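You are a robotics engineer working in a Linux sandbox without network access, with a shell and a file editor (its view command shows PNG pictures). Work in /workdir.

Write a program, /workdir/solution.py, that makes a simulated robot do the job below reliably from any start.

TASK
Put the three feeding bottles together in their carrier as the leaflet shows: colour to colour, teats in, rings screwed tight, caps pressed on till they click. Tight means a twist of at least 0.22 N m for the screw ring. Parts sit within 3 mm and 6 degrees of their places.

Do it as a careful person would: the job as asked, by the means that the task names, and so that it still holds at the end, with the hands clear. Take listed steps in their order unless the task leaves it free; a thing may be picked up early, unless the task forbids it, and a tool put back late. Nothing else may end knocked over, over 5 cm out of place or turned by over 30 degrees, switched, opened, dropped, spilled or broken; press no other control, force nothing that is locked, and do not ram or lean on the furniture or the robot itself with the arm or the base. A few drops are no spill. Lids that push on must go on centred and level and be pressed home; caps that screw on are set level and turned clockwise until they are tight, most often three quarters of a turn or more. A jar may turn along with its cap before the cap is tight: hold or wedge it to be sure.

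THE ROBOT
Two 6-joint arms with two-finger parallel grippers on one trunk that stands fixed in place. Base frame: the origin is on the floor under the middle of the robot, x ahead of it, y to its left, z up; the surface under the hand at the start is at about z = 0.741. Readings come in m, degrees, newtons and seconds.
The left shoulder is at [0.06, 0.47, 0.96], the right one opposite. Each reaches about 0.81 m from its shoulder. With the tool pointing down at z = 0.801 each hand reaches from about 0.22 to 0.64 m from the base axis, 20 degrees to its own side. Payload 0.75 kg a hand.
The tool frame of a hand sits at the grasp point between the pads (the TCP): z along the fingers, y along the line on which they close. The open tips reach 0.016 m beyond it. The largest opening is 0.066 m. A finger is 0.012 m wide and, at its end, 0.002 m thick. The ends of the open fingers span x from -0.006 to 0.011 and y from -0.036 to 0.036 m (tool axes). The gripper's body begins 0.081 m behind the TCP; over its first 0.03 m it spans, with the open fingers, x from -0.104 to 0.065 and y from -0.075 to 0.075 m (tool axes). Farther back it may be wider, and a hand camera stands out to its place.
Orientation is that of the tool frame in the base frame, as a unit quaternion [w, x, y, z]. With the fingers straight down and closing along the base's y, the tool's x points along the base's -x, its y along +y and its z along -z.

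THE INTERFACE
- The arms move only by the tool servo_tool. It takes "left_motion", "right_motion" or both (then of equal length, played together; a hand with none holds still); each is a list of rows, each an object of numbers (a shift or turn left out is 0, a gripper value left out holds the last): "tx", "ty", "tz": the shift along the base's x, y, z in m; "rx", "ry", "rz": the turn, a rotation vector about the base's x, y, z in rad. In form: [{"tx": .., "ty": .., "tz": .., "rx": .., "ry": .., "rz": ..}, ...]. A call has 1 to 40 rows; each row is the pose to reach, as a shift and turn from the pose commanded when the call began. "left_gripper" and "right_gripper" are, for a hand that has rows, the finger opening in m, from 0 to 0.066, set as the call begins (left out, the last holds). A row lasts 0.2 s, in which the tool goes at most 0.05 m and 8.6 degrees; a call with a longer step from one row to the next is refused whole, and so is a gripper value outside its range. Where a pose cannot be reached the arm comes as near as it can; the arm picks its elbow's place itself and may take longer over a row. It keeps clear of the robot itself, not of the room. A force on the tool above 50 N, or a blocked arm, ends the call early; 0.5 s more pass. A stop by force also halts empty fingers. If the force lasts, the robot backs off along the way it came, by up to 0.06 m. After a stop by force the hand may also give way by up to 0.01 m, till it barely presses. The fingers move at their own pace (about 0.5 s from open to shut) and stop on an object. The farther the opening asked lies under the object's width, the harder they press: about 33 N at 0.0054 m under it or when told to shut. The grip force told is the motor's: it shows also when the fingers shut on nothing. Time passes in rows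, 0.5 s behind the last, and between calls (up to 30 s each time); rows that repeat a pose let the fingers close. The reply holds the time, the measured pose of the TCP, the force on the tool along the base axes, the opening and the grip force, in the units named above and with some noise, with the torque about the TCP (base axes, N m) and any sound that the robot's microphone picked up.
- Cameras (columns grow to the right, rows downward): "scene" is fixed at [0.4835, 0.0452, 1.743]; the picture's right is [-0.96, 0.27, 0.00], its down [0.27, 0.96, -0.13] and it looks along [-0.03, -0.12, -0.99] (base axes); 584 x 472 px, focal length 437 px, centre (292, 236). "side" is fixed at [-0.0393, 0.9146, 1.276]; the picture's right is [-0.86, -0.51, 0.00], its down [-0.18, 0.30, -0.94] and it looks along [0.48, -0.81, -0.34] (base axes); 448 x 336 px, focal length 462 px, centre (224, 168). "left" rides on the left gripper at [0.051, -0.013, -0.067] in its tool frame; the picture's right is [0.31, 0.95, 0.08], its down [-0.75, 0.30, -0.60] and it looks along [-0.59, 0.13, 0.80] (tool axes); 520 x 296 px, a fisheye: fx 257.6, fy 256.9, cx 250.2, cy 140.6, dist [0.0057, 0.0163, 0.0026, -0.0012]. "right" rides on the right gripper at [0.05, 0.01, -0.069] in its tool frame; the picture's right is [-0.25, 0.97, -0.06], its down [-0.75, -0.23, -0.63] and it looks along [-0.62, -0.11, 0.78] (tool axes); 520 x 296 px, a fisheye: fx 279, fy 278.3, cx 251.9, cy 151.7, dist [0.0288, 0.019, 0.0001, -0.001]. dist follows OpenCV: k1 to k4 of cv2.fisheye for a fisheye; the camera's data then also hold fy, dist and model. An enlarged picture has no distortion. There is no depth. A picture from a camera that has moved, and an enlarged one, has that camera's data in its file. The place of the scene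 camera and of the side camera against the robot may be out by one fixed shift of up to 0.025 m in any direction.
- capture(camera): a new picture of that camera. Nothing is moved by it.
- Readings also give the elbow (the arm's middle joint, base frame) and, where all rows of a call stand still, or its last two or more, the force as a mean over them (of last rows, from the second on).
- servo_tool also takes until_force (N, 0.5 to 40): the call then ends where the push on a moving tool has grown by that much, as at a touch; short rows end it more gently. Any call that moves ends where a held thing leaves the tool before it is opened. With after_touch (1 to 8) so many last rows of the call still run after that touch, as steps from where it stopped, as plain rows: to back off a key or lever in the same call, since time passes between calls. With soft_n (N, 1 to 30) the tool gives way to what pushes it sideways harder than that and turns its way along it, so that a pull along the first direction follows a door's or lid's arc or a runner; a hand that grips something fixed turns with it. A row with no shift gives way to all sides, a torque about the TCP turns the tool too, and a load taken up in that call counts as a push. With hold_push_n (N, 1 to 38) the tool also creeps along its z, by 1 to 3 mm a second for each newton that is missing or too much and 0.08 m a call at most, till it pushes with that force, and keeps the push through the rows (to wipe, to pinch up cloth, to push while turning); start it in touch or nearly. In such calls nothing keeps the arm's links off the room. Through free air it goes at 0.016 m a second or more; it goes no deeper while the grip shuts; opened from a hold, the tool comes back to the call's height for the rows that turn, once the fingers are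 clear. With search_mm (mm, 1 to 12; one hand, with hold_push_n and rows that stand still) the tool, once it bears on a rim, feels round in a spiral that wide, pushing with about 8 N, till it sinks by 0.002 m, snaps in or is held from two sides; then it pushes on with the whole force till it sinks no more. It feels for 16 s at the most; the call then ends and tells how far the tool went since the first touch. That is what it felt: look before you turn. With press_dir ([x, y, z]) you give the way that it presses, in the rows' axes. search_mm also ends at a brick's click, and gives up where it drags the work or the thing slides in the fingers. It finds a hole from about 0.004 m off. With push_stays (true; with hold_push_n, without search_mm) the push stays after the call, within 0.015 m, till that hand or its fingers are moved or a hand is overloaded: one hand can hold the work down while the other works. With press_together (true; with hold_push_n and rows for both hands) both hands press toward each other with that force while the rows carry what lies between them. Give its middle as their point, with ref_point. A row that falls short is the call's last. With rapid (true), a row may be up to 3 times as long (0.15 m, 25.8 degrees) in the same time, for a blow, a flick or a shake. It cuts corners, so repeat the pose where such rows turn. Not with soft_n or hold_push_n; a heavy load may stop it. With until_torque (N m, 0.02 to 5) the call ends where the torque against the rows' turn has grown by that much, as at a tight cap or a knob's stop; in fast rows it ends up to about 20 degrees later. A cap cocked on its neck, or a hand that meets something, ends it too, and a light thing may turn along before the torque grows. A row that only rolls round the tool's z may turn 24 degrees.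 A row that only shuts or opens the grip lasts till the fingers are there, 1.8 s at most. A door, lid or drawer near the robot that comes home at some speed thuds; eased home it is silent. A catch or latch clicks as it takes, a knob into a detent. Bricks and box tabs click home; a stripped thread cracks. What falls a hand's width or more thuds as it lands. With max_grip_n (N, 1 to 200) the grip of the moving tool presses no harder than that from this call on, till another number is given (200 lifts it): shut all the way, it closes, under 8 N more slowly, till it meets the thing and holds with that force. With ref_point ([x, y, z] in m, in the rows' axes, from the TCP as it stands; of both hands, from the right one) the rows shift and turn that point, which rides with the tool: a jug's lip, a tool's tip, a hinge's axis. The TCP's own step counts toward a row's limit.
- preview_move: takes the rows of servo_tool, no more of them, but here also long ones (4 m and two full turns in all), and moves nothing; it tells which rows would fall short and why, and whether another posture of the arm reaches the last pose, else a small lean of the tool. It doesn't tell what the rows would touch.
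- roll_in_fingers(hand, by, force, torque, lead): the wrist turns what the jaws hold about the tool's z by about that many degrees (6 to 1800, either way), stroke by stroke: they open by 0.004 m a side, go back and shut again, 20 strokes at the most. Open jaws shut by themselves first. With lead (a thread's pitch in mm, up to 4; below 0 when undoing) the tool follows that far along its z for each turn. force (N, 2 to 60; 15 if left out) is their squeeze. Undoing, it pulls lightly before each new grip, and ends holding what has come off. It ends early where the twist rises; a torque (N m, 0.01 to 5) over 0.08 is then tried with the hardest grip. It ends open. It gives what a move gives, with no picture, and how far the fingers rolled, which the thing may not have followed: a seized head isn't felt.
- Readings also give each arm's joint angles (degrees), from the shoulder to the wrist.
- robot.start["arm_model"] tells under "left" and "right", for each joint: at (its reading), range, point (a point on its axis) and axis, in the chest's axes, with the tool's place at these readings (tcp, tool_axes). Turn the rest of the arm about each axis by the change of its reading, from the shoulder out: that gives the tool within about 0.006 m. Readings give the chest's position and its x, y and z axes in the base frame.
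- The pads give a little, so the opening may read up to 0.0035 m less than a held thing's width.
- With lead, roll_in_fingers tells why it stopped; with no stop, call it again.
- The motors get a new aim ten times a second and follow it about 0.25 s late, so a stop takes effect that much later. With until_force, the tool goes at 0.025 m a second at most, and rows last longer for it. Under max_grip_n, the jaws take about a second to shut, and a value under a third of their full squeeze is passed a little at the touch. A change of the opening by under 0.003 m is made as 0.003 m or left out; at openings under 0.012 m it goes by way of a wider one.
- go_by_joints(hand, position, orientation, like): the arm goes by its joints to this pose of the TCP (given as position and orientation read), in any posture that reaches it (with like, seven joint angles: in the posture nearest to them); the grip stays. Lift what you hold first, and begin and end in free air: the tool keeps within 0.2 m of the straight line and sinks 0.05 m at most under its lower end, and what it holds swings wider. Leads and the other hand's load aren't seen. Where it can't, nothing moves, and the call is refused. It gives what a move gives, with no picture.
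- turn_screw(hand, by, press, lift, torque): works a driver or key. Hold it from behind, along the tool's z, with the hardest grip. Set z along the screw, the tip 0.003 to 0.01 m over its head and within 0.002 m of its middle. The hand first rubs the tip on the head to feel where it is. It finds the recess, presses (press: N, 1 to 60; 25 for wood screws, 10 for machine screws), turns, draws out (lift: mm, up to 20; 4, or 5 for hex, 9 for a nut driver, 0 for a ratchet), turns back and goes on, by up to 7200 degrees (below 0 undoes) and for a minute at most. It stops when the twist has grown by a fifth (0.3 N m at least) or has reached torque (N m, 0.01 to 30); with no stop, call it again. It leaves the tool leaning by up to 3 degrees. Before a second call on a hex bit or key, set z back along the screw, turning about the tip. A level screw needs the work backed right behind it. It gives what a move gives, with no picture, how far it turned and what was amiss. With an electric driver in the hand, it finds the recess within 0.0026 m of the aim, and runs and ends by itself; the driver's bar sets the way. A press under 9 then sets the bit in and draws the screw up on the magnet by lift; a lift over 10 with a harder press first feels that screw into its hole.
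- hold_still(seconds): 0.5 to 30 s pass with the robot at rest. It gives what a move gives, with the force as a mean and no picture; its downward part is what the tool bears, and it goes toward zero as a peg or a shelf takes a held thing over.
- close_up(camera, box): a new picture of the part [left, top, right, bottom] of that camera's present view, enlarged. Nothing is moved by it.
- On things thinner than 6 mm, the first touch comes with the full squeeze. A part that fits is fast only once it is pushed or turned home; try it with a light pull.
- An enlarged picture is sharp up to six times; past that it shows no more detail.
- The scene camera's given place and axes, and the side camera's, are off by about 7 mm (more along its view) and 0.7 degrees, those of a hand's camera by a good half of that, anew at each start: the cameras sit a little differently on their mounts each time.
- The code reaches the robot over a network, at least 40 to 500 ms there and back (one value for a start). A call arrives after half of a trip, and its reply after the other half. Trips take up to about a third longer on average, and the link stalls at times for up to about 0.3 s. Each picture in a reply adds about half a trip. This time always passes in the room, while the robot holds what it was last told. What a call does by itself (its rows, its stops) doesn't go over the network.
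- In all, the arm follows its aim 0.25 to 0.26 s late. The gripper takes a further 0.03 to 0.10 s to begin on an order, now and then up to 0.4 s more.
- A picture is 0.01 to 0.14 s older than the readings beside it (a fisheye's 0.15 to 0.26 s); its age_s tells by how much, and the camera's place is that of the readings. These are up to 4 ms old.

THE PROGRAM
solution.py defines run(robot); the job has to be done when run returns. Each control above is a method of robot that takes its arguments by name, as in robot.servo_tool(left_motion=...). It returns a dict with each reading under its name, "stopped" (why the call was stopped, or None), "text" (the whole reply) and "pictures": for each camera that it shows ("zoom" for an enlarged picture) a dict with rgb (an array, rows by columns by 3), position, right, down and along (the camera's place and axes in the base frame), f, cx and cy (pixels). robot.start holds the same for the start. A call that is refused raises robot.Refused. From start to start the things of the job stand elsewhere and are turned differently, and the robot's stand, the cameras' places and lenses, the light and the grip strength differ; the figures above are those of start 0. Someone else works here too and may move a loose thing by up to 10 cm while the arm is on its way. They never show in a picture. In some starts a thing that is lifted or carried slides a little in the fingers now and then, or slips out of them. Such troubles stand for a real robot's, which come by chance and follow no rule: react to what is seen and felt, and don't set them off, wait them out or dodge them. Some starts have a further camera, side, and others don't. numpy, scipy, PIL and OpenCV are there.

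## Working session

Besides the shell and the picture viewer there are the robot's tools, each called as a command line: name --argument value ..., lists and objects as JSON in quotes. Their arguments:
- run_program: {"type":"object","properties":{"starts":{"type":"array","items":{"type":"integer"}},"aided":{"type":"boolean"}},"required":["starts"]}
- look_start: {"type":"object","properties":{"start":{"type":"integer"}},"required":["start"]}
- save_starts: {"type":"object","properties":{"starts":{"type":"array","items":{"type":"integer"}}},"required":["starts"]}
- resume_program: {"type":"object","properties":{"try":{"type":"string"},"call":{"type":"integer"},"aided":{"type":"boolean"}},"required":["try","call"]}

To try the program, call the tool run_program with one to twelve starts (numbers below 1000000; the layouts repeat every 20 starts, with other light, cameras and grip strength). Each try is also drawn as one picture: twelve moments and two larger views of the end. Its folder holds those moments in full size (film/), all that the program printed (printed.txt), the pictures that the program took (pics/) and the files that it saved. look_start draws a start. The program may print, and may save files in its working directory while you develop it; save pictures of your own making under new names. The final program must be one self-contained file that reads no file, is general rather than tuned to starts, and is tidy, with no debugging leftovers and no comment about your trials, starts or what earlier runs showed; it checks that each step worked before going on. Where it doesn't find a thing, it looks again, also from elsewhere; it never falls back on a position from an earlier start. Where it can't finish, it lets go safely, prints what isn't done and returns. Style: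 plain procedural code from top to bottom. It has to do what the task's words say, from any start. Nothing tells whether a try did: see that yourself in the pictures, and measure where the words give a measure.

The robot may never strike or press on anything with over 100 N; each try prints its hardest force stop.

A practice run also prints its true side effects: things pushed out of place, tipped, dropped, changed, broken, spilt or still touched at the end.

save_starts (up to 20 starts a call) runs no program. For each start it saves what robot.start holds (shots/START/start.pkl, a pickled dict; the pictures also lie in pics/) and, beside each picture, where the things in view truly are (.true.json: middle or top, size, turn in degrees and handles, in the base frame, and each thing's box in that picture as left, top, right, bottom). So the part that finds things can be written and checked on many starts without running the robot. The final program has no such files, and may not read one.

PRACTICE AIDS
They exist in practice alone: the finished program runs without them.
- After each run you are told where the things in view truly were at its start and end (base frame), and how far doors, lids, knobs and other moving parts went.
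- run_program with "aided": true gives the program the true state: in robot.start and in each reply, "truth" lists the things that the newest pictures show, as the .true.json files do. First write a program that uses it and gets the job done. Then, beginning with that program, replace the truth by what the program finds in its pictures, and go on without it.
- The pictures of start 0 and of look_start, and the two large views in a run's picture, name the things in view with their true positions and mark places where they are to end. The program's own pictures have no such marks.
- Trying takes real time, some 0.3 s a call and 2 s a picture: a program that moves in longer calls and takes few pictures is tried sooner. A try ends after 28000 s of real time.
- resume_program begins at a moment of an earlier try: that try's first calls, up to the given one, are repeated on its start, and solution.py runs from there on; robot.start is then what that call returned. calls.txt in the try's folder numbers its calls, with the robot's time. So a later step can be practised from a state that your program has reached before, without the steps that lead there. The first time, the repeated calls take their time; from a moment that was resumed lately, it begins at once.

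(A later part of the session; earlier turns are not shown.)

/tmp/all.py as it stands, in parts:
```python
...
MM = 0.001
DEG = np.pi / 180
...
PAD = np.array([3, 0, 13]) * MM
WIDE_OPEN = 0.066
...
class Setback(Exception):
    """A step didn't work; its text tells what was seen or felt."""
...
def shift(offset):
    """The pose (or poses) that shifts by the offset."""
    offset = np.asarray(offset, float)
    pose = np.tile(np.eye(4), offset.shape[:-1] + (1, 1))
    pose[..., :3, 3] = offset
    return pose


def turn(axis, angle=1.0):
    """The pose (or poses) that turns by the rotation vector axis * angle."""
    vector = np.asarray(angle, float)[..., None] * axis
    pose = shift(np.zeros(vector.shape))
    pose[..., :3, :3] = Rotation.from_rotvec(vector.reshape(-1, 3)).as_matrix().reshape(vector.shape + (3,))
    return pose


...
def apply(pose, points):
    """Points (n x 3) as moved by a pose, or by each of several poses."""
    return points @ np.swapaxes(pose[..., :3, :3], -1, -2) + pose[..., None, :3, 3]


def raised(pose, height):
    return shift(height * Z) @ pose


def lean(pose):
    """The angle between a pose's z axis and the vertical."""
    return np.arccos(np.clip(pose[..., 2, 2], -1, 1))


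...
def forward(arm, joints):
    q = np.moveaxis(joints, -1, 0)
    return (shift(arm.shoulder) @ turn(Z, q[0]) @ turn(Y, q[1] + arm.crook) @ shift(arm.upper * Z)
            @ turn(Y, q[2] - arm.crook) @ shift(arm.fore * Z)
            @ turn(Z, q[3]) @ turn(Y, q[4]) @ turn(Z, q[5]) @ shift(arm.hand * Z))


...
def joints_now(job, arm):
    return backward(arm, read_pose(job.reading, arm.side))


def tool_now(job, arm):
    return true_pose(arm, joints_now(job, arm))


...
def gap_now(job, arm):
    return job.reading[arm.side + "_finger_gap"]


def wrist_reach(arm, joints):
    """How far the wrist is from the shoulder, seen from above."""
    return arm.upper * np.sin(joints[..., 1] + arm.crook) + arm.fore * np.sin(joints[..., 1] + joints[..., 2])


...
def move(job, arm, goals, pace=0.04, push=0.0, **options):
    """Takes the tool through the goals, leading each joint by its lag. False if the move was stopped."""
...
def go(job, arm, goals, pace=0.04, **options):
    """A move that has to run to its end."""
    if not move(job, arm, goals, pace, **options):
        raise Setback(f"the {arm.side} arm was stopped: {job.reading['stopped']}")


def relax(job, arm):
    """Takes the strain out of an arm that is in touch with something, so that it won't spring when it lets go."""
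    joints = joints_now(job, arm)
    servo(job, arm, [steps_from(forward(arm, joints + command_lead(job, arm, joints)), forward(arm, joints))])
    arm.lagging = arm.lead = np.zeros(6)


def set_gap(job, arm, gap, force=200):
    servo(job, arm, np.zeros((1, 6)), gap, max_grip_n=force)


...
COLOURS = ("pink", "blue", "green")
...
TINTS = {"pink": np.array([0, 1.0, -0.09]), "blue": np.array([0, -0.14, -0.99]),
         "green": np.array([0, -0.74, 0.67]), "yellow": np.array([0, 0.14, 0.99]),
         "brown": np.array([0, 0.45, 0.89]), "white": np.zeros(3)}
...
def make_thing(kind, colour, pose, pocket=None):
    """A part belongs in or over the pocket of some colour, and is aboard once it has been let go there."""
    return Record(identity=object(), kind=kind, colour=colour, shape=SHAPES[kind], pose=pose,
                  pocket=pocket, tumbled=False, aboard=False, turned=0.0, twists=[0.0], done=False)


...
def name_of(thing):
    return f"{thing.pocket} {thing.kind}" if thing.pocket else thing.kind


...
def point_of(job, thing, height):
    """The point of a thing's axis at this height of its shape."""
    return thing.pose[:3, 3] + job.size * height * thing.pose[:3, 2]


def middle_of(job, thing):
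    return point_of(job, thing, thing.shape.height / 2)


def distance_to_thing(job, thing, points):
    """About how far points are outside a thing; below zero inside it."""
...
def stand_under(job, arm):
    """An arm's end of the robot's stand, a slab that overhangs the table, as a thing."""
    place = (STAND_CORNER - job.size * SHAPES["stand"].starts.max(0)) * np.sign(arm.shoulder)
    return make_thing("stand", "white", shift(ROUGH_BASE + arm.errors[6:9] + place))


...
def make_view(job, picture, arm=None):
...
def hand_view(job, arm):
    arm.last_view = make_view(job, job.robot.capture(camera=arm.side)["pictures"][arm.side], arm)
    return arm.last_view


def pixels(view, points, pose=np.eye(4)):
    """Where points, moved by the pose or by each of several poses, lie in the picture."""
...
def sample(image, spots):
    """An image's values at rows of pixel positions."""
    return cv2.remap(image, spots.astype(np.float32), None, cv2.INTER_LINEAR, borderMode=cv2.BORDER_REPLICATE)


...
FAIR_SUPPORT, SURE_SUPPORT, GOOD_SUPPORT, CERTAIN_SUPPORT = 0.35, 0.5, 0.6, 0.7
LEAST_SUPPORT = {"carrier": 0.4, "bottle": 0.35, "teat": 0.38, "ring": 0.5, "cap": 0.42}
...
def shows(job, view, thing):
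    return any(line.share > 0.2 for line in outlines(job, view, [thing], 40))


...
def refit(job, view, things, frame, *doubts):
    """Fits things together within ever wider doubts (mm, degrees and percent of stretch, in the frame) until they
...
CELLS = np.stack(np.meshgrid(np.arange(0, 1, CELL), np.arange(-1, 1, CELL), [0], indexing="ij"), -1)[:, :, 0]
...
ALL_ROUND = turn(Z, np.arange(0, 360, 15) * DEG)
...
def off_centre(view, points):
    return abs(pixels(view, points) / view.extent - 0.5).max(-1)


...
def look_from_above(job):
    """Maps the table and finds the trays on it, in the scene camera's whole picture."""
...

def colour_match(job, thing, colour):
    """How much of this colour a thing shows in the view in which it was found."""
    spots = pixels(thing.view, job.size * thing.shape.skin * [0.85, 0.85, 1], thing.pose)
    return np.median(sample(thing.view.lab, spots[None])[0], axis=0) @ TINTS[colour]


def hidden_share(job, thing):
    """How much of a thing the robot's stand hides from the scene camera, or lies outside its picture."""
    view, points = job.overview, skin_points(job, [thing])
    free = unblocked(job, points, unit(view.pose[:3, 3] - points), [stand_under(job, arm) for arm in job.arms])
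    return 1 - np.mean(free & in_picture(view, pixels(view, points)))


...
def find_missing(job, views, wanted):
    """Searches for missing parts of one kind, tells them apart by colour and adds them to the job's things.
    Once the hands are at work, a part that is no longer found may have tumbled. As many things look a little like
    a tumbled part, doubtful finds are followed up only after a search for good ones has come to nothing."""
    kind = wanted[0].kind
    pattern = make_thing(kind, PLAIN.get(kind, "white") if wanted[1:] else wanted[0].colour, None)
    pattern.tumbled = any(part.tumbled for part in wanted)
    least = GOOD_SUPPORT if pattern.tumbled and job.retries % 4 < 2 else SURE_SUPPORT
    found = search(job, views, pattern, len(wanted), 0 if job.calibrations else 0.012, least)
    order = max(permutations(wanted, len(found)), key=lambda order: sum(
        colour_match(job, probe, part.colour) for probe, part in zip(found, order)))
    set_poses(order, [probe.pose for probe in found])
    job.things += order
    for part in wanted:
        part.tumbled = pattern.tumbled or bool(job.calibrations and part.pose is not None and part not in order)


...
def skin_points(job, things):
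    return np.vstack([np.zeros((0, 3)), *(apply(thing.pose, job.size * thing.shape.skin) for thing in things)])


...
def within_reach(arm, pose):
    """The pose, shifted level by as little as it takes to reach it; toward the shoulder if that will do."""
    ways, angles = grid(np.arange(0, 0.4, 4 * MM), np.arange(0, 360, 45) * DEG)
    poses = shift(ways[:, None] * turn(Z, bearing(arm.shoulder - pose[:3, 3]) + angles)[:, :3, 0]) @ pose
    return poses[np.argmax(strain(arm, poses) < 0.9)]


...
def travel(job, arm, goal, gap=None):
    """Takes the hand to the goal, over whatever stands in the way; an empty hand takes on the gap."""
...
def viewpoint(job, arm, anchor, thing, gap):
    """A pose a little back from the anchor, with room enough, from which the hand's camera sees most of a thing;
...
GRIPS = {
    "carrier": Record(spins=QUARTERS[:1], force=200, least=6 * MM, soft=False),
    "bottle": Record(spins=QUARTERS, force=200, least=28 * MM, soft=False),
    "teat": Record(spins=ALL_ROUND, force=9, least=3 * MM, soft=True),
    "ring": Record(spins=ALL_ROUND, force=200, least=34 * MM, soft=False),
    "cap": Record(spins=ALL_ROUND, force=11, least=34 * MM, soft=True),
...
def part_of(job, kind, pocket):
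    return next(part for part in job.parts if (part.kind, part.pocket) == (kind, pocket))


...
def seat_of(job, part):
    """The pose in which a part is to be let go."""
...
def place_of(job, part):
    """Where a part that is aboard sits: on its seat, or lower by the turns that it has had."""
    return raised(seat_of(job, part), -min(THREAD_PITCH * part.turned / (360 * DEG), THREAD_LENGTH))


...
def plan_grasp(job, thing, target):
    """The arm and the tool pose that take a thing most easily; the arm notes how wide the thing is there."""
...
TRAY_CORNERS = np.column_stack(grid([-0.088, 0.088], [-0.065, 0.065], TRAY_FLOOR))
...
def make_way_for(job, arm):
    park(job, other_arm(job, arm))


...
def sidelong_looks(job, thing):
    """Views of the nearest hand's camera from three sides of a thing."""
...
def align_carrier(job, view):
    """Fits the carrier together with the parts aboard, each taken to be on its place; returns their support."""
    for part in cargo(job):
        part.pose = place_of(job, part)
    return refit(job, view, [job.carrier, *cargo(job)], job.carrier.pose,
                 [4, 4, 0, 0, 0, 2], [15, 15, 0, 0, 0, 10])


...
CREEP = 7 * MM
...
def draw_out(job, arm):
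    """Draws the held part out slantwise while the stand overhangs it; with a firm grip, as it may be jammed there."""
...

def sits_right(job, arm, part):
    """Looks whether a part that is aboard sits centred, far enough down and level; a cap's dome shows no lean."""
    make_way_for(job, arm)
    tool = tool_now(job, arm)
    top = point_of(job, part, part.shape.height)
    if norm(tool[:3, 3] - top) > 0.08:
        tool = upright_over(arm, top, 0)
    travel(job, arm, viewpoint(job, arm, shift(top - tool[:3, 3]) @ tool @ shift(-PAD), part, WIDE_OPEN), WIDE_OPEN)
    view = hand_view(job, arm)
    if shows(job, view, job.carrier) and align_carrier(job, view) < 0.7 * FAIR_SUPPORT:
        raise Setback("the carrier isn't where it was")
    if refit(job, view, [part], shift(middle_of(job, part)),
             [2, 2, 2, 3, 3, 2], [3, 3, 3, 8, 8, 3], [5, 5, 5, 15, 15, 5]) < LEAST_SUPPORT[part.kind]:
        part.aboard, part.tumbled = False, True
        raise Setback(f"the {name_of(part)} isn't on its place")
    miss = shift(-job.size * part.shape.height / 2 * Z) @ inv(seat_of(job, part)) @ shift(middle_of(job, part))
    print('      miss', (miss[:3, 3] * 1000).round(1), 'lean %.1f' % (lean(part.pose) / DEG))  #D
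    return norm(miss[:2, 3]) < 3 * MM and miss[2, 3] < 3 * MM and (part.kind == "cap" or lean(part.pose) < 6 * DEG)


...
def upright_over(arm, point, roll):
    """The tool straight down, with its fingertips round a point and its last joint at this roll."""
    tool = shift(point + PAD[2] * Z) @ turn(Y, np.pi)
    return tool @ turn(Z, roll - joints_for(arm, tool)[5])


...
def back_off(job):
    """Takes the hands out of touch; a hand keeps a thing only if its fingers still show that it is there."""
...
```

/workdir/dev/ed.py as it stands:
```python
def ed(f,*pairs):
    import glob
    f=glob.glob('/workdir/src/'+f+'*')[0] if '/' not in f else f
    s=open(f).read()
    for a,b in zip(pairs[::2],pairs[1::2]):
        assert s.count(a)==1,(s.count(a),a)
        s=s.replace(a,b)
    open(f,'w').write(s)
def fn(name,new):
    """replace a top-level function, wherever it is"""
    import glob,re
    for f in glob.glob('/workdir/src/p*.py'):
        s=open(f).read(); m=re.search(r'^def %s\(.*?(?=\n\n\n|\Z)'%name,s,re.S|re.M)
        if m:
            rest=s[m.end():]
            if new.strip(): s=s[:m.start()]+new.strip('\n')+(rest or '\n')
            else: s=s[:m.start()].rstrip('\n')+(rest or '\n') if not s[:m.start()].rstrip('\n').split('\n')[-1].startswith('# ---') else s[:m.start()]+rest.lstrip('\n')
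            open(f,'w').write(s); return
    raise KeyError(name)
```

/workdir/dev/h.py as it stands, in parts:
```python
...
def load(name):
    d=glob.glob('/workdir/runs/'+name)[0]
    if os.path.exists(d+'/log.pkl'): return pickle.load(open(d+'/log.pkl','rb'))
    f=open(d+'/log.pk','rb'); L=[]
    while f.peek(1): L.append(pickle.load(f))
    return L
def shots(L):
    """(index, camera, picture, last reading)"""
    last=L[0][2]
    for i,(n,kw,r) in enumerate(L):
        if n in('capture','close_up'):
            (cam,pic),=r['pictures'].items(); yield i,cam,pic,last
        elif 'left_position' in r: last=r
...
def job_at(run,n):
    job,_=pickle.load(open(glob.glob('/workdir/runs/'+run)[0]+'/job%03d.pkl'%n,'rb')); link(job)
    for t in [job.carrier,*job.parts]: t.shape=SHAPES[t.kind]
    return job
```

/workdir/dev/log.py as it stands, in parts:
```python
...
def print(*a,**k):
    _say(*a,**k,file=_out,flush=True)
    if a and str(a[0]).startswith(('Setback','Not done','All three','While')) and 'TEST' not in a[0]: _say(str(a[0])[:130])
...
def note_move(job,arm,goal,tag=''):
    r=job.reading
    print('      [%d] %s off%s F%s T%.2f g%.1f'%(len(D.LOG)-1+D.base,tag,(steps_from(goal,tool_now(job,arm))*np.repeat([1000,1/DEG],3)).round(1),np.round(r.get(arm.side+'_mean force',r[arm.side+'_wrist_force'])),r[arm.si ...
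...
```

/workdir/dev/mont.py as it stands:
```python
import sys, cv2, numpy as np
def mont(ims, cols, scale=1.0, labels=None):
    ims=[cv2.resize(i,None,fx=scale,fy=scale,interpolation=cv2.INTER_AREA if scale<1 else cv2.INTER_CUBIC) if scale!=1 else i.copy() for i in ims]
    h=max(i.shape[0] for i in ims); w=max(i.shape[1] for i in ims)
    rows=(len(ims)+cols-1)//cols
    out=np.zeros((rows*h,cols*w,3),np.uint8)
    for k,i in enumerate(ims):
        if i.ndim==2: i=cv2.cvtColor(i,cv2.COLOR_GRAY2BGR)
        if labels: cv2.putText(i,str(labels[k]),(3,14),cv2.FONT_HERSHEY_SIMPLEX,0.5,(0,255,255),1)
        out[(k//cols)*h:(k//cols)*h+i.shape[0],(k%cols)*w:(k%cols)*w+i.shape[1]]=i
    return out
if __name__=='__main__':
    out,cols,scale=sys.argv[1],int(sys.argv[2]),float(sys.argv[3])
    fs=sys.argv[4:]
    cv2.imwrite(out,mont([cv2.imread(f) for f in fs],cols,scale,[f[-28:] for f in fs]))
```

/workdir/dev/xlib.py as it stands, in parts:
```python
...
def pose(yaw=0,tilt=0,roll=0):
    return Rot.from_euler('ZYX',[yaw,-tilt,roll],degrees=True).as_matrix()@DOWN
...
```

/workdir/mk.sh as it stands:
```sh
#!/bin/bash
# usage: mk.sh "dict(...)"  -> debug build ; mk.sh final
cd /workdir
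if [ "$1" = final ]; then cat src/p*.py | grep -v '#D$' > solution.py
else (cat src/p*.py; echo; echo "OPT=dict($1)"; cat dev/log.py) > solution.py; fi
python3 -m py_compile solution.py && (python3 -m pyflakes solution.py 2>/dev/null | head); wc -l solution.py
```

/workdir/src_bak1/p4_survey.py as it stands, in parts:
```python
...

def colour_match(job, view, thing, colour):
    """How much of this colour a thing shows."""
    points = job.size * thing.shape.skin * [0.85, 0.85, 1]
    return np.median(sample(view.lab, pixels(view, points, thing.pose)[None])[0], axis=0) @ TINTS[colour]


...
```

```bash
cd /workdir && python3 - <<'E'
exec(open('/workdir/dev/ed.py').read())
fn('colour_match','''def colour_match(job, view, thing, colour):
    """How much of this colour a thing shows in a view."""
    spots = pixels(view, job.size * thing.shape.skin * [0.85, 0.85, 1], thing.pose)
    return np.median(sample(view.lab, spots[None])[0], axis=0) @ TINTS[colour]
''')
ed('p4','colour_match(job, probe, part.colour)','colour_match(job, probe.view, probe, part.colour)')
fn('sits_right','''def looks_at_top(job, arm, part):
    """Views of a part that is aboard: from where the hand is, and then from three sides."""
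    make_way_for(job, arm)
    tool = tool_now(job, arm)
    top = point_of(job, part, part.shape.height)
    if norm(tool[:3, 3] - top) > 0.08:
        tool = upright_over(arm, top, 0)
    travel(job, arm, viewpoint(job, arm, shift(top - tool[:3, 3]) @ tool @ shift(-PAD), part, WIDE_OPEN), WIDE_OPEN)
    yield hand_view(job, arm)
    yield from sidelong_looks(job, part)


def shows_aboard(job, view, part):
    """Fits a part near its place and tells whether it is there. An empty neck has much of a teat's outline,
    so a teat's colour counts too."""
    part.pose = place_of(job, part)
    if shows(job, view, job.carrier) and align_carrier(job, view) < 0.7 * FAIR_SUPPORT:
        raise Setback("the carrier isn't where it was")
    support = refit(job, view, [part], shift(middle_of(job, part)),
                    [2, 2, 2, 3, 3, 2], [3, 3, 3, 8, 8, 3], [5, 5, 5, 15, 15, 5])
    if part.kind == "teat":
        own, *others = (colour_match(job, view, part, colour) for colour in (part.colour, *COLOURS))
        print('      teat score %.2f' % (support + 0.02 * min(own - max(others), 8)))  #D
        return support + 0.02 * min(own - max(others), 8) > GOOD_SUPPORT
    return support > LEAST_SUPPORT[part.kind]


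def sits_right(job, arm, part):
    """Looks whether a part that is aboard sits centred, far enough down and level; a cap's dome shows no lean."""
    if not any(shows_aboard(job, view, part) for view in looks_at_top(job, arm, part)):
        part.aboard, part.tumbled = False, True
        raise Setback(f"the {name_of(part)} isn't on its place")
    miss = shift(-job.size * part.shape.height / 2 * Z) @ inv(seat_of(job, part)) @ shift(middle_of(job, part))
    print('      miss', (miss[:3, 3] * 1000).round(1), 'lean %.1f' % (lean(part.pose) / DEG))  #D
    return norm(miss[:2, 3]) < 3 * MM and miss[2, 3] < 3 * MM and (part.kind == "cap" or lean(part.pose) < 6 * DEG)
''')
E
cat > dev/t1.py <<'E'
exec(open('/workdir/dev/h.py').read())
L=pickle.load(open('/tmp/L3256.pkl','rb')); S={i:p for i,c,p,r in shots(L)}
for base in (46,53,60,67):
    job=job_at('066_start3256',87); z=iter(range(base+1,base+7))
    cap=part_of(job,'cap','pink'); cap.tumbled=False
    job.robot=Record(capture=lambda camera:{'pictures':{'scene':S[base]}})
    look_from_above(job)
    views=[make_view(job,S[i]) for i in range(base+1,base+5)]; cells=CELLS[job.table.busy]
    margins = np.array([off_centre(view, cells) for view in views])
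    for view, margin in zip(views, margins): view.cells = cells[margin <= np.minimum(margins.min(0), 0.5)]
    find_missing(job,views,[cap])
    print(None if cap.pose is None else (cap.pose[:3,3]*1000,hidden_share(job,cap)),[round(hidden_share(job,make_thing('cap','white',shift(c))),2) for t in job.trays for c in apply(t.pose,job.size*TRAY_CORNERS)])
arm=job.arms[1]; print(arm.limits/DEG, arm.hand)
if cap.pose is not None:
    plan_grasp(job,cap,seat_of(job,part_of(job,'bottle','pink'))@shift(.11*Z))
q=joints_now(job,arm); print(wrist_reach(arm,q),norm(((forward(arm,q)@shift(-arm.hand*Z))[:3,3]-arm.shoulder)[:2]))
t=time.time(); p=within_reach(arm,upright_over(arm,np.array([.1,-.5,.2]),0)); print(p[:3,3],time.time()-t)
E
python3 dev/t1.py
```

```text
   tray 0.95#0 0.86#1 next 0.00   cap  next 0.47None [np.float64(0.0), np.float64(0.0), np.float64(0.0), np.float64(0.0), np.float64(0.0), np.float64(0.0), np.float64(0.0), np.float64(0.36)]
   tray 0.95#0 0.72#1 next 0.00   cap  next 0.27None [np.float64(0.0), np.float64(0.0), np.float64(0.0), np.float64(0.0), np.float64(0.0), np.float64(0.0), np.float64(0.0), np.float64(0.37)]
   tray 0.95#0 0.67#4 next 0.43   cap 0.51#0 next 0.22(array([ 146.43, -617.37,    4.  ]), np.float64(0.357429718875502)) [np.float64(0.0), np.float64(0.0), np.float64(0.0), np.float64(0.0), np.float64(0.0), np.float64(0.0), np.float64(0.0), np.float64(0.37)]
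   tray 0.95#0 0.89#1 next 0.00   cap 0.51#0 next 0.22(array([ 146.43, -617.37,    4.  ]), np.float64(0.357429718875502)) [np.float64(0.0), np.float64(0.0), np.float64(0.0), np.float64(0.0), np.float64(0.0), np.float64(0.0), np.float64(0.0), np.float64(0.36)]
[[-175.  175.]
 [-104.   70.]
 [   2.  178.]
 [-175.  175.]
 [-105.  126.]
 [-175.  175.]] 0.19969749622867083
   grasp right cost 7.31 tilt 29 strain 0.00 crowd 0.66 site 16 hold 29 [ -71.   19.  140.   14.   51. -171.]
0.2641613699569405 0.26416136995694056
[ 0.16 -0.54  0.21] 0.0009207725524902344
```

```bash
cd /workdir && ./mk.sh "setbacks=6"
```

```text
2164 solution.py
```

run_program --starts '[3256]' --aided true

```text
start 3256: the program ran to its end; ended at 1164 s after 733 calls; force stops 3, the hardest at 55 N; side effects: none; picture: runs/067_start3256/film.png
truly, at the start (base frame, m): bottle carrier middle [0.415, -0.419, 0.757], turned 130.0 degrees; feeding bottle middle [0.528, -0.135, 0.792], turned 86.0 degrees; bottle teat middle [0.461, -0.243, 0.764], turned 116.0 degrees; feeding bottle middle [0.573, -0.207, 0.792], turned -61.0 degrees; bottle teat middle [0.526, -0.287, 0.764], turned -35.0 degrees; feeding bottle middle [0.664, -0.258, 0.792], turned -16.0 degrees; bottle teat middle [0.586, -0.314, 0.764], turned -81.0 degrees; screw ring middle [0.287, -0.58, 0.753], turned -118.0 degrees; teat cap middle [0.145, -0.615, 0.76], turned -22.0 degrees; screw ring middle [0.227, -0.553, 0.753], turned 154.0 degrees; teat cap middle [0.219, -0.68, 0.762], turned -75.0 degrees; screw ring middle [0.316, -0.658, 0.753], turned -168.0 degrees; teat cap middle [0.293, -0.721, 0.762], turned 105.0 degrees; ring drying tray middle [0.253, -0.631, 0.744], turned -135.0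 degrees; leaflet middle [0.605, -0.608, 0.871], turned -131.0 degrees
truly, at the end (base frame, m): bottle carrier middle [0.411, -0.421, 0.757], turned 127.0 degrees; feeding bottle middle [0.46, -0.486, 0.797], turned 35.0 degrees; bottle teat middle [0.461, -0.486, 0.863], turned 76.0 degrees; feeding bottle middle [0.412, -0.421, 0.797], turned -146.0 degrees; bottle teat middle [0.411, -0.42, 0.863], turned -65.0 degrees; feeding bottle middle [0.363, -0.356, 0.797], turned -56.0 degrees; bottle teat middle [0.363, -0.357, 0.863], turned -78.0 degrees; screw ring middle [0.46, -0.486, 0.848], turned -80.0 degrees; teat cap middle [0.146, -0.616, 0.76], turned -21.0 degrees; screw ring middle [0.412, -0.421, 0.848], turned -140.0 degrees; teat cap middle [0.219, -0.681, 0.762], turned -75.0 degrees; screw ring middle [0.363, -0.356, 0.848], turned -103.0 degrees; teat cap middle [0.294, -0.722, 0.762], turned 106.0 degrees; ring drying tray middle [0.253, -0.631, 0.744], turned -135.0 degrees
Setback: the right arm was stopped: stopped in row 5 (right hand): the force on the tool passed its limit at 55 N (the readings ar
Setback: the pink cap has left the fingers
Setback: the right arm was stopped: stopped in row 7 (right hand): the force on the tool passed its limit at 51 N (the readings ar
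Setback: the pink cap has left the fingers
Setback: the right arm was stopped: stopped in row 7 (right hand): the force on the tool passed its limit at 50 N (the readings ar
Setback: the pink cap has left the fingers
Not done: pink cap, blue cap, green cap
cpu 86 s, 379 MB
```

```bash
cd /workdir && sed -n '/==== pink cap/,$p' runs/067_start3256/out.txt | cut -c1-150 | head -44; grep "teat score" runs/067_start3256/out.txt; ls runs/067_start3256/f*.jpg | tail -12 | tr '\n' ' '; python3 dev/mont.py v/a.png 3 0.85 $(ls runs/067_start3256/f*.jpg | tail -9 | head -6)
```

```text
==== pink cap call 596 t 939
   grasp right cost 7.41 tilt 29 strain 0.00 crowd 0.67 site 16 hold 29 [ -71.   19.  139.   13.   51. -171.]
    #598 fit cap sup 0.52 share 0.47 d[ 1.2 -1.6  0.   0.   0.  -0. ] E[ 1.7 -0.8  1.7] tilt 0/0
    #598 fit cap sup 0.51 share 0.47 d[ 1.2 -1.3  0.   0.   0.  -0. ] E[ 1.7 -0.5  1.7] tilt 0/0
    #600 fit cap sup 0.68 share 0.80 d[-0.6  0.4  0.   0.   0.  -0. ] E[ 1.1 -0.4  1.7] tilt 0/0
      [602]  off[-0.3 -0.4 -0.6  0.2  0.1 -0. ] F[-0. -3.  3.] T0.07 g65.6
      gap 49.7 force 10
      [605]  off[ 0.  -0.5 -0.2  1.8  0.6 -0. ] F[-13.  11.   2.] T-0.16 g49.1
      [607]  off[-0.  -0.8 -0.5  1.5  1.1 -0.5] F[-22.  19.  -3.] T-0.20 g48.9
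      [609]  off[-0.3 -1.7 -1.   2.5  2.  -1.4] F[-35.  22.  18.] T-0.26 g48.9
      [611]  off[-0.4 -2.4 -1.3  2.3  2.6 -2.4] F[-42.  26.   8.] T0.11 g48.9
      [613] stopped: stopped in row 5 (right hand): the force on the tool passed its limit at 55 N (the readings are from after the stop); the command
Setback: the right arm was stopped: stopped in row 5 (right hand): the force on the tool passed its limit at 55 N (the readings are from after the sto
     at call 613
      [616] stopped: stopped in row 4 (right hand): the held thing left the tool; the commanded pose is now the measured one; heard: None
      travel lack 0.126
   tray 0.98#0 0.79#1 next 0.00    #624 fit carrier+ sup 0.82 share 0.68 d[-0.  0.  0.  0.  0. -0.] E[ 0.6 -0.1 -0.4] tilt 0/0 yaw -0
 c 0.83 c 0.91 missing []
==== pink cap call 624 t 982
Setback: the pink cap has left the fingers
     at call 625
   tray 0.98#0 0.85#1 next 0.00    #633 fit carrier+ sup 0.82 share 0.68 d[ 0.  0.  0.  0.  0. -0.] E[ 0.6 -0.  -0.4] tilt 0/0 yaw -0
 c 0.82 c 0.90   cap  next 0.47 missing [('cap', 'pink')]
   tray 0.98#0 0.72#1 next 0.00   cap  next 0.44 missing [('cap', 'pink')]
   tray 0.98#0 0.69#4 next 0.46   cap 0.54#14 next 0.44 missing []
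==== pink cap call 650 t 1012
      attitudes [(0.81, 6, -77), (0.77, 4, -71), (0.61, 76, -91), (0.6, 77, -88), (0.48, 55, -22), (0.46, 56, -13)]
   grasp right cost 9.77 tilt 29 strain 0.00 crowd 0.93 site 16 hold 23 [ -70.   20.  139.   13.   50. -169.]
    #659 fit cap sup 0.79 share 0.53 d[ 0.1  1.1  0.5 -1.6 -2.8 -1.9] E[-0.9  3.2 -2.5] tilt 0/5
    #661 fit cap sup 0.86 share 0.80 d[ 1.3  0.   0.2 -4.5  0.8 -1.2] E[ 0.4  3.2 -2.3] tilt 0/1
      [663]  off[-0.1  1.3 -2.7  0.5  0.2  0.1] F[ 1. -2.  3.] T0.08 g65.6
      gap 50.0 force 9
      [666]  off[-0.1 -0.7 -0.2  1.5  0.7 -0.3] F[-10.  10.  -1.] T-0.12 g49.4
      [668]  off[-0.2 -1.5 -0.7  1.9  1.8 -1.4] F[-26.  13.  24.] T-0.24 g48.9
      [670]  off[-0.5 -1.7 -0.8  2.   1.8 -1.5] F[-35.  22.  12.] T0.03 g48.9
      [672] stopped: stopped in row 7 (right hand): the force on the tool passed its limit at 51 N (the readings are from after the stop); the command
Setback: the right arm was stopped: stopped in row 7 (right hand): the force on the tool passed its limit at 51 N (the readings are from after the sto
     at call 672
      [675] stopped: stopped in row 5 (right hand): the held thing left the tool; the commanded pose is now the measured one; heard: None
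      travel lack 0.167
   tray 0.98#0 0.87#1 next 0.00    #683 fit carrier+ sup 0.81 share 0.68 d[0.1 0.  0.  0.  0.  0. ] E[ 0.5  0.  -0.4] tilt 0/0 yaw -0
 c 0.82 c 0.88 missing []
==== pink cap call 683 t 1080
Setback: the pink cap has left the fingers
      teat score 1.01
      teat score 1.01
      teat score 0.94
runs/067_start3256/f596.jpg runs/067_start3256/f598.jpg runs/067_start3256/f600.jpg runs/067_start3256/f624.jpg runs/067_start3256/f633.jpg runs/067_start3256/f659.jpg runs/067_start3256/f661.jpg runs/067_start3256/f683.jpg runs/067_start3256/f692.jpg runs/067_start3256/f701.jpg runs/067_start3256/f703.jpg runs/067_start3256/f723.jpg 
```

View /workdir/v/a.png

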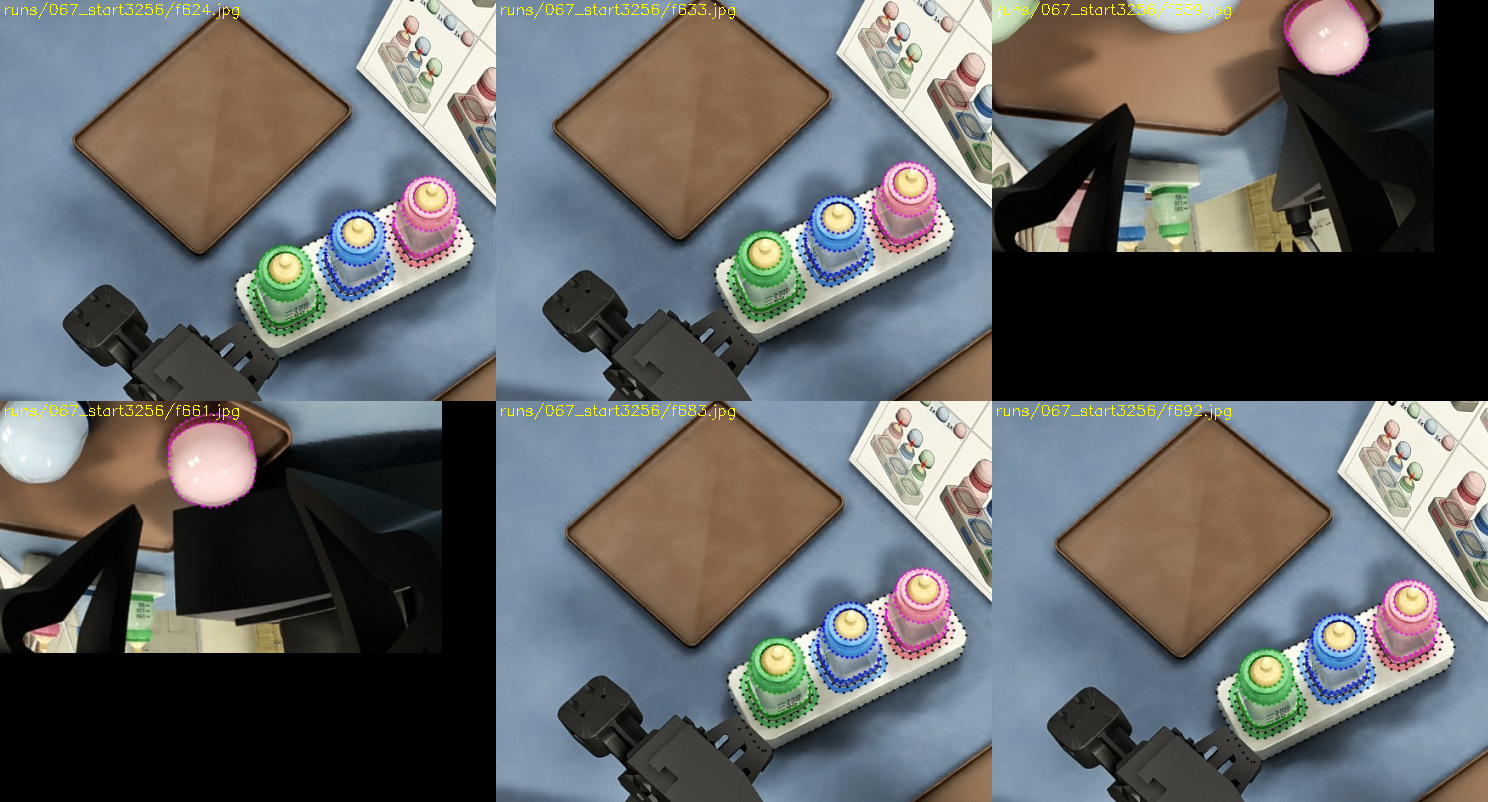

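```bash
cd /workdir && python3 - <<'E'
exec(open('/workdir/dev/ed.py').read())
fn('draw_out','''def draw_out(job, arm):
    """Draws the held part out by the shortest way while the stand overhangs it; with a firm grip and twisting it
    to and fro, as it may be jammed there."""
    tool, place, stand = tool_now(job, arm), arm.held.pose[:3, 3], stand_under(job, arm)
    outward = ALL_ROUND[distance_to_thing(job, stand, place + 0.05 * (ALL_ROUND[:, :3, 0] + Z)).argmax(), :3, 0]
    twists = turn(Z, np.sign(joints_now(job, arm)[5]) * np.array([12, 0, 12, 0]) * DEG)
    for way in np.arange(6, 31, 2) * MM:
        if distance_to_thing(job, stand, skin_points(job, [arm.held]) + 0.03 * Z).min() < 2 * MM:
            set_gap(job, arm, 0)
            go(job, arm, shift(place + way * outward) @ twists @ shift(-place) @ tool, 2 * CREEP)
            note_move(job, arm, tool)  #D
''')
fn('back_off','''def back_off(job):
    """Takes the hands out of touch; a hand keeps a thing only if its fingers still show that it is there."""
    for arm in job.arms:
        if arm.held is job.carrier:
            arm.held = None
        tool = tool_now(job, arm)
        if tool[2, 3] < 0.2:
            relax(job, arm)
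            if not arm.held:
                set_gap(job, arm, min(gap_now(job, arm) + 0.02, WIDE_OPEN))
            move(job, arm, [within_reach(arm, raised(tool, 0.04))], 2 * CREEP)
        job.reading = job.robot.hold_still(seconds=1)
        if arm.held and gap_now(job, arm) < GRIPS[arm.held.kind].least:
            job.things = [thing for thing in job.things if thing is not arm.held]
            arm.held.tumbled, arm.held = True, None
''')
E
./mk.sh "setbacks=2,only='pink cap'"
```

```text
2167 solution.py
```

run_program --starts '[3256,436]' --aided true

```text
start 3256: the program ran to its end; ended at 246 s after 120 calls; force stops 0; side effects: none; picture: runs/068_start3256/film.png
truly, at the start (base frame, m): bottle carrier middle [0.415, -0.419, 0.757], turned 130.0 degrees; feeding bottle middle [0.528, -0.135, 0.792], turned 86.0 degrees; bottle teat middle [0.461, -0.243, 0.764], turned 116.0 degrees; feeding bottle middle [0.573, -0.207, 0.792], turned -61.0 degrees; bottle teat middle [0.526, -0.287, 0.764], turned -35.0 degrees; feeding bottle middle [0.664, -0.258, 0.792], turned -16.0 degrees; bottle teat middle [0.586, -0.314, 0.764], turned -81.0 degrees; screw ring middle [0.287, -0.58, 0.753], turned -118.0 degrees; teat cap middle [0.145, -0.615, 0.76], turned -22.0 degrees; screw ring middle [0.227, -0.553, 0.753], turned 154.0 degrees; teat cap middle [0.219, -0.68, 0.762], turned -75.0 degrees; screw ring middle [0.316, -0.658, 0.753], turned -168.0 degrees; teat cap middle [0.293, -0.721, 0.762], turned 105.0 degrees; ring drying tray middle [0.253, -0.631, 0.744], turned -135.0 degrees; leaflet middle [0.605, -0.608, 0.871], turned -131.0 degrees
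truly, at the end (base frame, m): bottle carrier middle [0.415, -0.419, 0.757], turned 130.0 degrees; feeding bottle middle [0.528, -0.135, 0.792], turned 86.0 degrees; bottle teat middle [0.461, -0.243, 0.764], turned 116.0 degrees; feeding bottle middle [0.573, -0.207, 0.792], turned -61.0 degrees; bottle teat middle [0.526, -0.287, 0.764], turned -35.0 degrees; feeding bottle middle [0.664, -0.258, 0.792], turned -16.0 degrees; bottle teat middle [0.586, -0.314, 0.764], turned -81.0 degrees; screw ring middle [0.287, -0.58, 0.753], turned -118.0 degrees; teat cap middle [0.145, -0.615, 0.76], turned -22.0 degrees; screw ring middle [0.226, -0.554, 0.753], turned 154.0 degrees; teat cap middle [0.219, -0.68, 0.762], turned -75.0 degrees; screw ring middle [0.316, -0.658, 0.753], turned -168.0 degrees; teat cap middle [0.293, -0.721, 0.762], turned 106.0 degrees; ring drying tray middle [0.253, -0.631, 0.744], turned -135.0 degrees
Setback: the right arm was stopped: stopped in row 13 (right hand): the held thing left the tool; the commanded pose is now the me
Setback: the right arm was stopped: stopped in row 19 (right hand): the held thing left the tool; the commanded pose is now the me
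Not done: pink bottle, blue bottle, green bottle, pink teat, blue teat, green teat, pink ring, blue ring, green ring, pink cap, bl
cpu 38 s, 272 MB

start 436: the program ran to its end; ended at 415 s after 168 calls; force stops 0; side effects: none; picture: runs/068_start436/film.png
truly, at the start (base frame, m): bottle carrier middle [0.415, -0.419, 0.757], turned 130.0 degrees; feeding bottle middle [0.528, -0.135, 0.792], turned 86.0 degrees; bottle teat middle [0.461, -0.243, 0.764], turned 116.0 degrees; feeding bottle middle [0.573, -0.207, 0.792], turned -61.0 degrees; bottle teat middle [0.526, -0.287, 0.764], turned -35.0 degrees; feeding bottle middle [0.663, -0.257, 0.792], turned -16.0 degrees; bottle teat middle [0.586, -0.314, 0.764], turned -81.0 degrees; screw ring middle [0.285, -0.58, 0.753], turned -119.0 degrees; screw ring middle [0.226, -0.555, 0.753], turned 153.0 degrees; teat cap middle [0.218, -0.682, 0.762], turned -75.0 degrees; screw ring middle [0.315, -0.658, 0.753], turned -168.0 degrees; teat cap middle [0.29, -0.719, 0.762], turned 105.0 degrees; ring drying tray middle [0.253, -0.631, 0.744], turned -135.0 degrees; leaflet middle [0.605, -0.608, 0.871], turned -131.0 degrees
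truly, at the end (base frame, m): bottle carrier middle [0.415, -0.419, 0.757], turned 130.0 degrees; feeding bottle middle [0.528, -0.135, 0.792], turned 86.0 degrees; bottle teat middle [0.461, -0.243, 0.764], turned 116.0 degrees; feeding bottle middle [0.573, -0.207, 0.792], turned -61.0 degrees; bottle teat middle [0.526, -0.287, 0.764], turned -35.0 degrees; feeding bottle middle [0.663, -0.257, 0.792], turned -16.0 degrees; bottle teat middle [0.586, -0.314, 0.764], turned -81.0 degrees; screw ring middle [0.285, -0.579, 0.753], turned -118.0 degrees; screw ring middle [0.225, -0.554, 0.753], turned 153.0 degrees; teat cap middle [0.218, -0.681, 0.762], turned -75.0 degrees; screw ring middle [0.315, -0.657, 0.753], turned -168.0 degrees; teat cap middle [0.292, -0.718, 0.762], turned 106.0 degrees; ring drying tray middle [0.253, -0.63, 0.744], turned -135.0 degrees
Setback: the right arm was stopped: stopped in row 3 (right hand): the held thing left the tool; the commanded pose is now the mea
Setback: the right arm was stopped: stopped in row 14 (right hand): the held thing left the tool; the commanded pose is now the me
Not done: pink bottle, blue bottle, green bottle, pink teat, blue teat, green teat, pink ring, blue ring, green ring, pink cap, bl
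cpu 66 s, 321 MB
```

```bash
cd /workdir && for s in 3256 436; do sed -n '/==== pink bottle/,$p' runs/068_start$s/out.txt | grep -E "====|grasp|off|gap|stopped:.*heard" | cut -c1-120 | head -24; done; python3 - <<'E'
exec(open('/workdir/dev/h.py').read())
for r in('068_start3256','068_start436','061_start1016','059_start316'):
    n=sorted(int(x[-7:-4]) for x in glob.glob('runs/%s/job*.pkl'%r))[1]
    job=job_at(r,n); c=part_of(job,'cap','pink'); s=stand_under(job,job.arms[1]); P=apply(s.pose,job.size*s.shape.starts)
    print(r,n,c.pose[:3,3]*1000,job.size,P[:,0].max()*1000,P[:,1].min()*1000,P[:,2].min()*1000,P[:,2].max()*1000)
E
```

```text
==== pink bottle call 67 t 120
   grasp right cost 7.91 tilt 29 strain 0.00 crowd 0.68 site 16 hold 29 [ -71.   19.  140.   13.   51. -171.]
      [74]  off[ 0.6  0.7  0.1 -0.   0.   0.2] F[ 0. -2.  3.] T0.08 g65.9
      gap 49.7 force 8
      [77]  off[-0.9 -5.3  0.5  0.2  1.2 -3.9] F[-1.  5.  2.] T-0.73 g48.6
      [79]  off[ 0.5 -8.9 -0.9 -0.1 -0.5  2.4] F[-2.  5.  2.] T-0.13 g45.9
      [81] stopped: stopped in row 13 (right hand): the held thing left the tool; the commanded pose is now the measured
==== pink bottle call 92 t 169
   grasp right cost 6.99 tilt 26 strain 0.00 crowd 0.65 site 16 hold 16 [ -59.   18.  140.    1.   49. -149.]
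      [104]  off[-0.2  1.7 -0.3  0.3 -0.2 -0. ] F[-0. -2.  2.] T0.07 g65.9
      gap 50.5 force 9
      [107]  off[-0.6 -3.8  0.7  0.7  0.9 -3.8] F[-1.  4.  6.] T-0.66 g49.1
      [109]  off[ 0.5 -8.7 -0.3  0.1 -0.3  1.9] F[-2.  2. 12.] T-0.19 g47.5
      [111] stopped: stopped in row 19 (right hand): the held thing left the tool; the commanded pose is now the measure
==== pink bottle call 87 t 195
   grasp right cost 8.39 tilt 29 strain 0.00 crowd 0.73 site 16 hold 29 [ -70.   19.  139.   13.   51. -171.]
      [94]  off[-0.6  1.  -1.5  0.1 -0.1 -0.2] F[-1. -2.  3.] T0.08 g66.0
      gap 50.0 force 9
      [97]  off[-0.7 -5.7  1.3  0.6  1.4 -3.9] F[-2.  2.  6.] T-0.81 g48.8
      [99]  off[-0.8 -6.9  0.7  0.1  0.9 -2. ] F[-2.  4.  7.] T-0.80 g48.5
      [101]  off[  0.  -18.2  -0.   -1.4  -0.3   0.3] F[-3. -4. 10.] T-0.41 g38.0
      [102] stopped: stopped in row 3 (right hand): the held thing left the tool; the commanded pose is now the measured
==== pink bottle call 136 t 320
   grasp right cost 12.30 tilt 31 strain 0.00 crowd 1.26 site 16 hold 29 [ -71.   21.  139.   14.   51. -172.]
      [148]  off[-0.8  0.6 -0.7 -0.  -0.2 -0.3] F[ 0. -1.  2.] T0.08 g65.8
      gap 50.0 force 9
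      [151]  off[-0.3 -3.6  0.2  0.6  1.2 -4.4] F[-1.  6.  1.] T-1.00 g48.8
      [153]  off[-0.1 -6.1  0.5  0.5  0.9 -1.9] F[-4.  6. 13.] T-0.89 g48.8
      [155]  off[-0.1 -9.6  0.3 -0.1  0.6 -1.5] F[-6.  8.  8.] T-0.69 g48.5
      [157]  off[  1.3 -14.   -0.3  -0.1  -0.3   2.4] F[-5.  5.  4.] T-0.05 g46.2
      [159] stopped: stopped in row 14 (right hand): the held thing left the tool; the commanded pose is now the measure
068_start3256 67 [ 146.75 -616.66    4.  ] 1.035795835966839 179.28561685994694 -601.0041861043555 34.88995086888935 91.85872184706551
068_start436 87 [ 148.7  -614.76    4.  ] 1.0390022848607883 180.02310219663391 -600.1168247235773 35.044307972993074 92.18943364033642Traceback (most recent call last):
  File "<stdin>", line 3, in <module>
IndexError: list index out of range
```

```bash
cd /workdir && cat > dev/ch.py <<'E'
import pickle,sys,numpy as np
np.set_printoptions(precision=1,suppress=True,linewidth=200)
f=open('/workdir/runs/%s/log.pk'%sys.argv[1],'rb'); i=-1; last=None; lc=None
lo,hi=map(int,sys.argv[2:4]) if len(sys.argv)>2 else (0,0)
while f.peek(1):
    n,k,r=pickle.load(f); i+=1
    for x in r.get('truth') or []:
        if x['name']=='teat cap' and x['centre'][0]<.19 and x['centre']!=lc: lc=x['centre']; print(i,'cap',lc,x['tilt'])
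    if 'chest axes' in r:
        t=np.array(r['chest axes'][2][:2])*1000
        if last is None or abs(t-last).max()>.25 or lo<=i<=hi: print(i,r['t'],'tilt',t,np.array(r['right_position'])*1000,r['right_wrist_force'],np.array(r['left_position'])*1000); last=t
E
python3 dev/ch.py 066_start3256 | head -20; echo; python3 dev/ch.py 067_start3256 603 613 | head -22
```

```text
0 cap [0.145, -0.615, 0.76] 0
0 0.0 tilt [-0.7  2.7] [ 188.2 -469.9  913.7] [-0.2, 0.2, -0.4] [188.  470.  913.6]
621 cap [0.145, -0.616, 0.76] 0
628 cap [0.145, -0.615, 0.76] 0
634 cap [0.145, -0.616, 0.76] 0
635 cap [0.145, -0.615, 0.76] 0
638 cap [0.145, -0.616, 0.76] 0
640 cap [0.145, -0.615, 0.76] 0
643 cap [0.145, -0.616, 0.76] 0
787 cap [0.145, -0.627, 0.762] 0
787 1407.0 tilt [0. 0.] [  67.9 -304.2  981.5] [0.5, -3.6, -2.4] [ 65.4 301.2 992.7]

0 cap [0.145, -0.615, 0.76] 0
0 0.0 tilt [-0.7  2.7] [ 188.2 -469.9  913.7] [-0.2, 0.2, -0.4] [188.  470.  913.6]
603 956.2 tilt [-0.6  2.6] [ 150.8 -620.7  771.1] [0.0, -2.9, 1.8] [170.4 338.8 991.7]
604 957.5 tilt [-0.6  2.6] [ 150.8 -620.7  771.1] [0.9, -1.8, 0.8] [170.4 338.8 991.7]
605 959.2 tilt [-0.6  2.6] [ 150.9 -621.2  771. ] [-13.2, 10.7, 2.4] [170.4 338.8 991.7]
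606 960.0 tilt [-0.6  2.6] [ 150.9 -621.2  771. ] [-13.5, 11.7, 3.3] [170.4 338.8 991.7]
607 961.9 tilt [-0.6  2.6] [ 150.8 -621.5  770.7] [-22.5, 19.0, -2.7] [170.4 338.8 991.7]
608 962.7 tilt [-0.6  2.6] [ 150.8 -621.5  770.7] [-23.2, 17.8, -2.3] [170.4 338.8 991.7]
609 964.6 tilt [-0.6  2.7] [ 150.6 -622.5  770.3] [-34.8, 22.5, 18.1] [170.4 338.8 991.7]
610 965.4 tilt [-0.6  2.7] [ 150.6 -622.5  770.3] [-34.5, 22.9, 17.0] [170.4 338.8 991.7]
611 967.6 tilt [-0.6  2.7] [ 150.5 -623.1  769.9] [-42.0, 25.8, 7.5] [170.4 338.8 991.7]
612 968.3 tilt [-0.7  2.7] [ 150.5 -623.1  769.9] [-40.4, 26.2, 6.5] [170.4 338.8 991.7]
613 cap [0.146, -0.615, 0.76] 0
613 969.9 tilt [-0.7  2.7] [ 151.  -622.7  770.2] [-1.1, 2.1, 0.7] [170.3 338.7 991.7]
626 cap [0.146, -0.616, 0.76] 0
```

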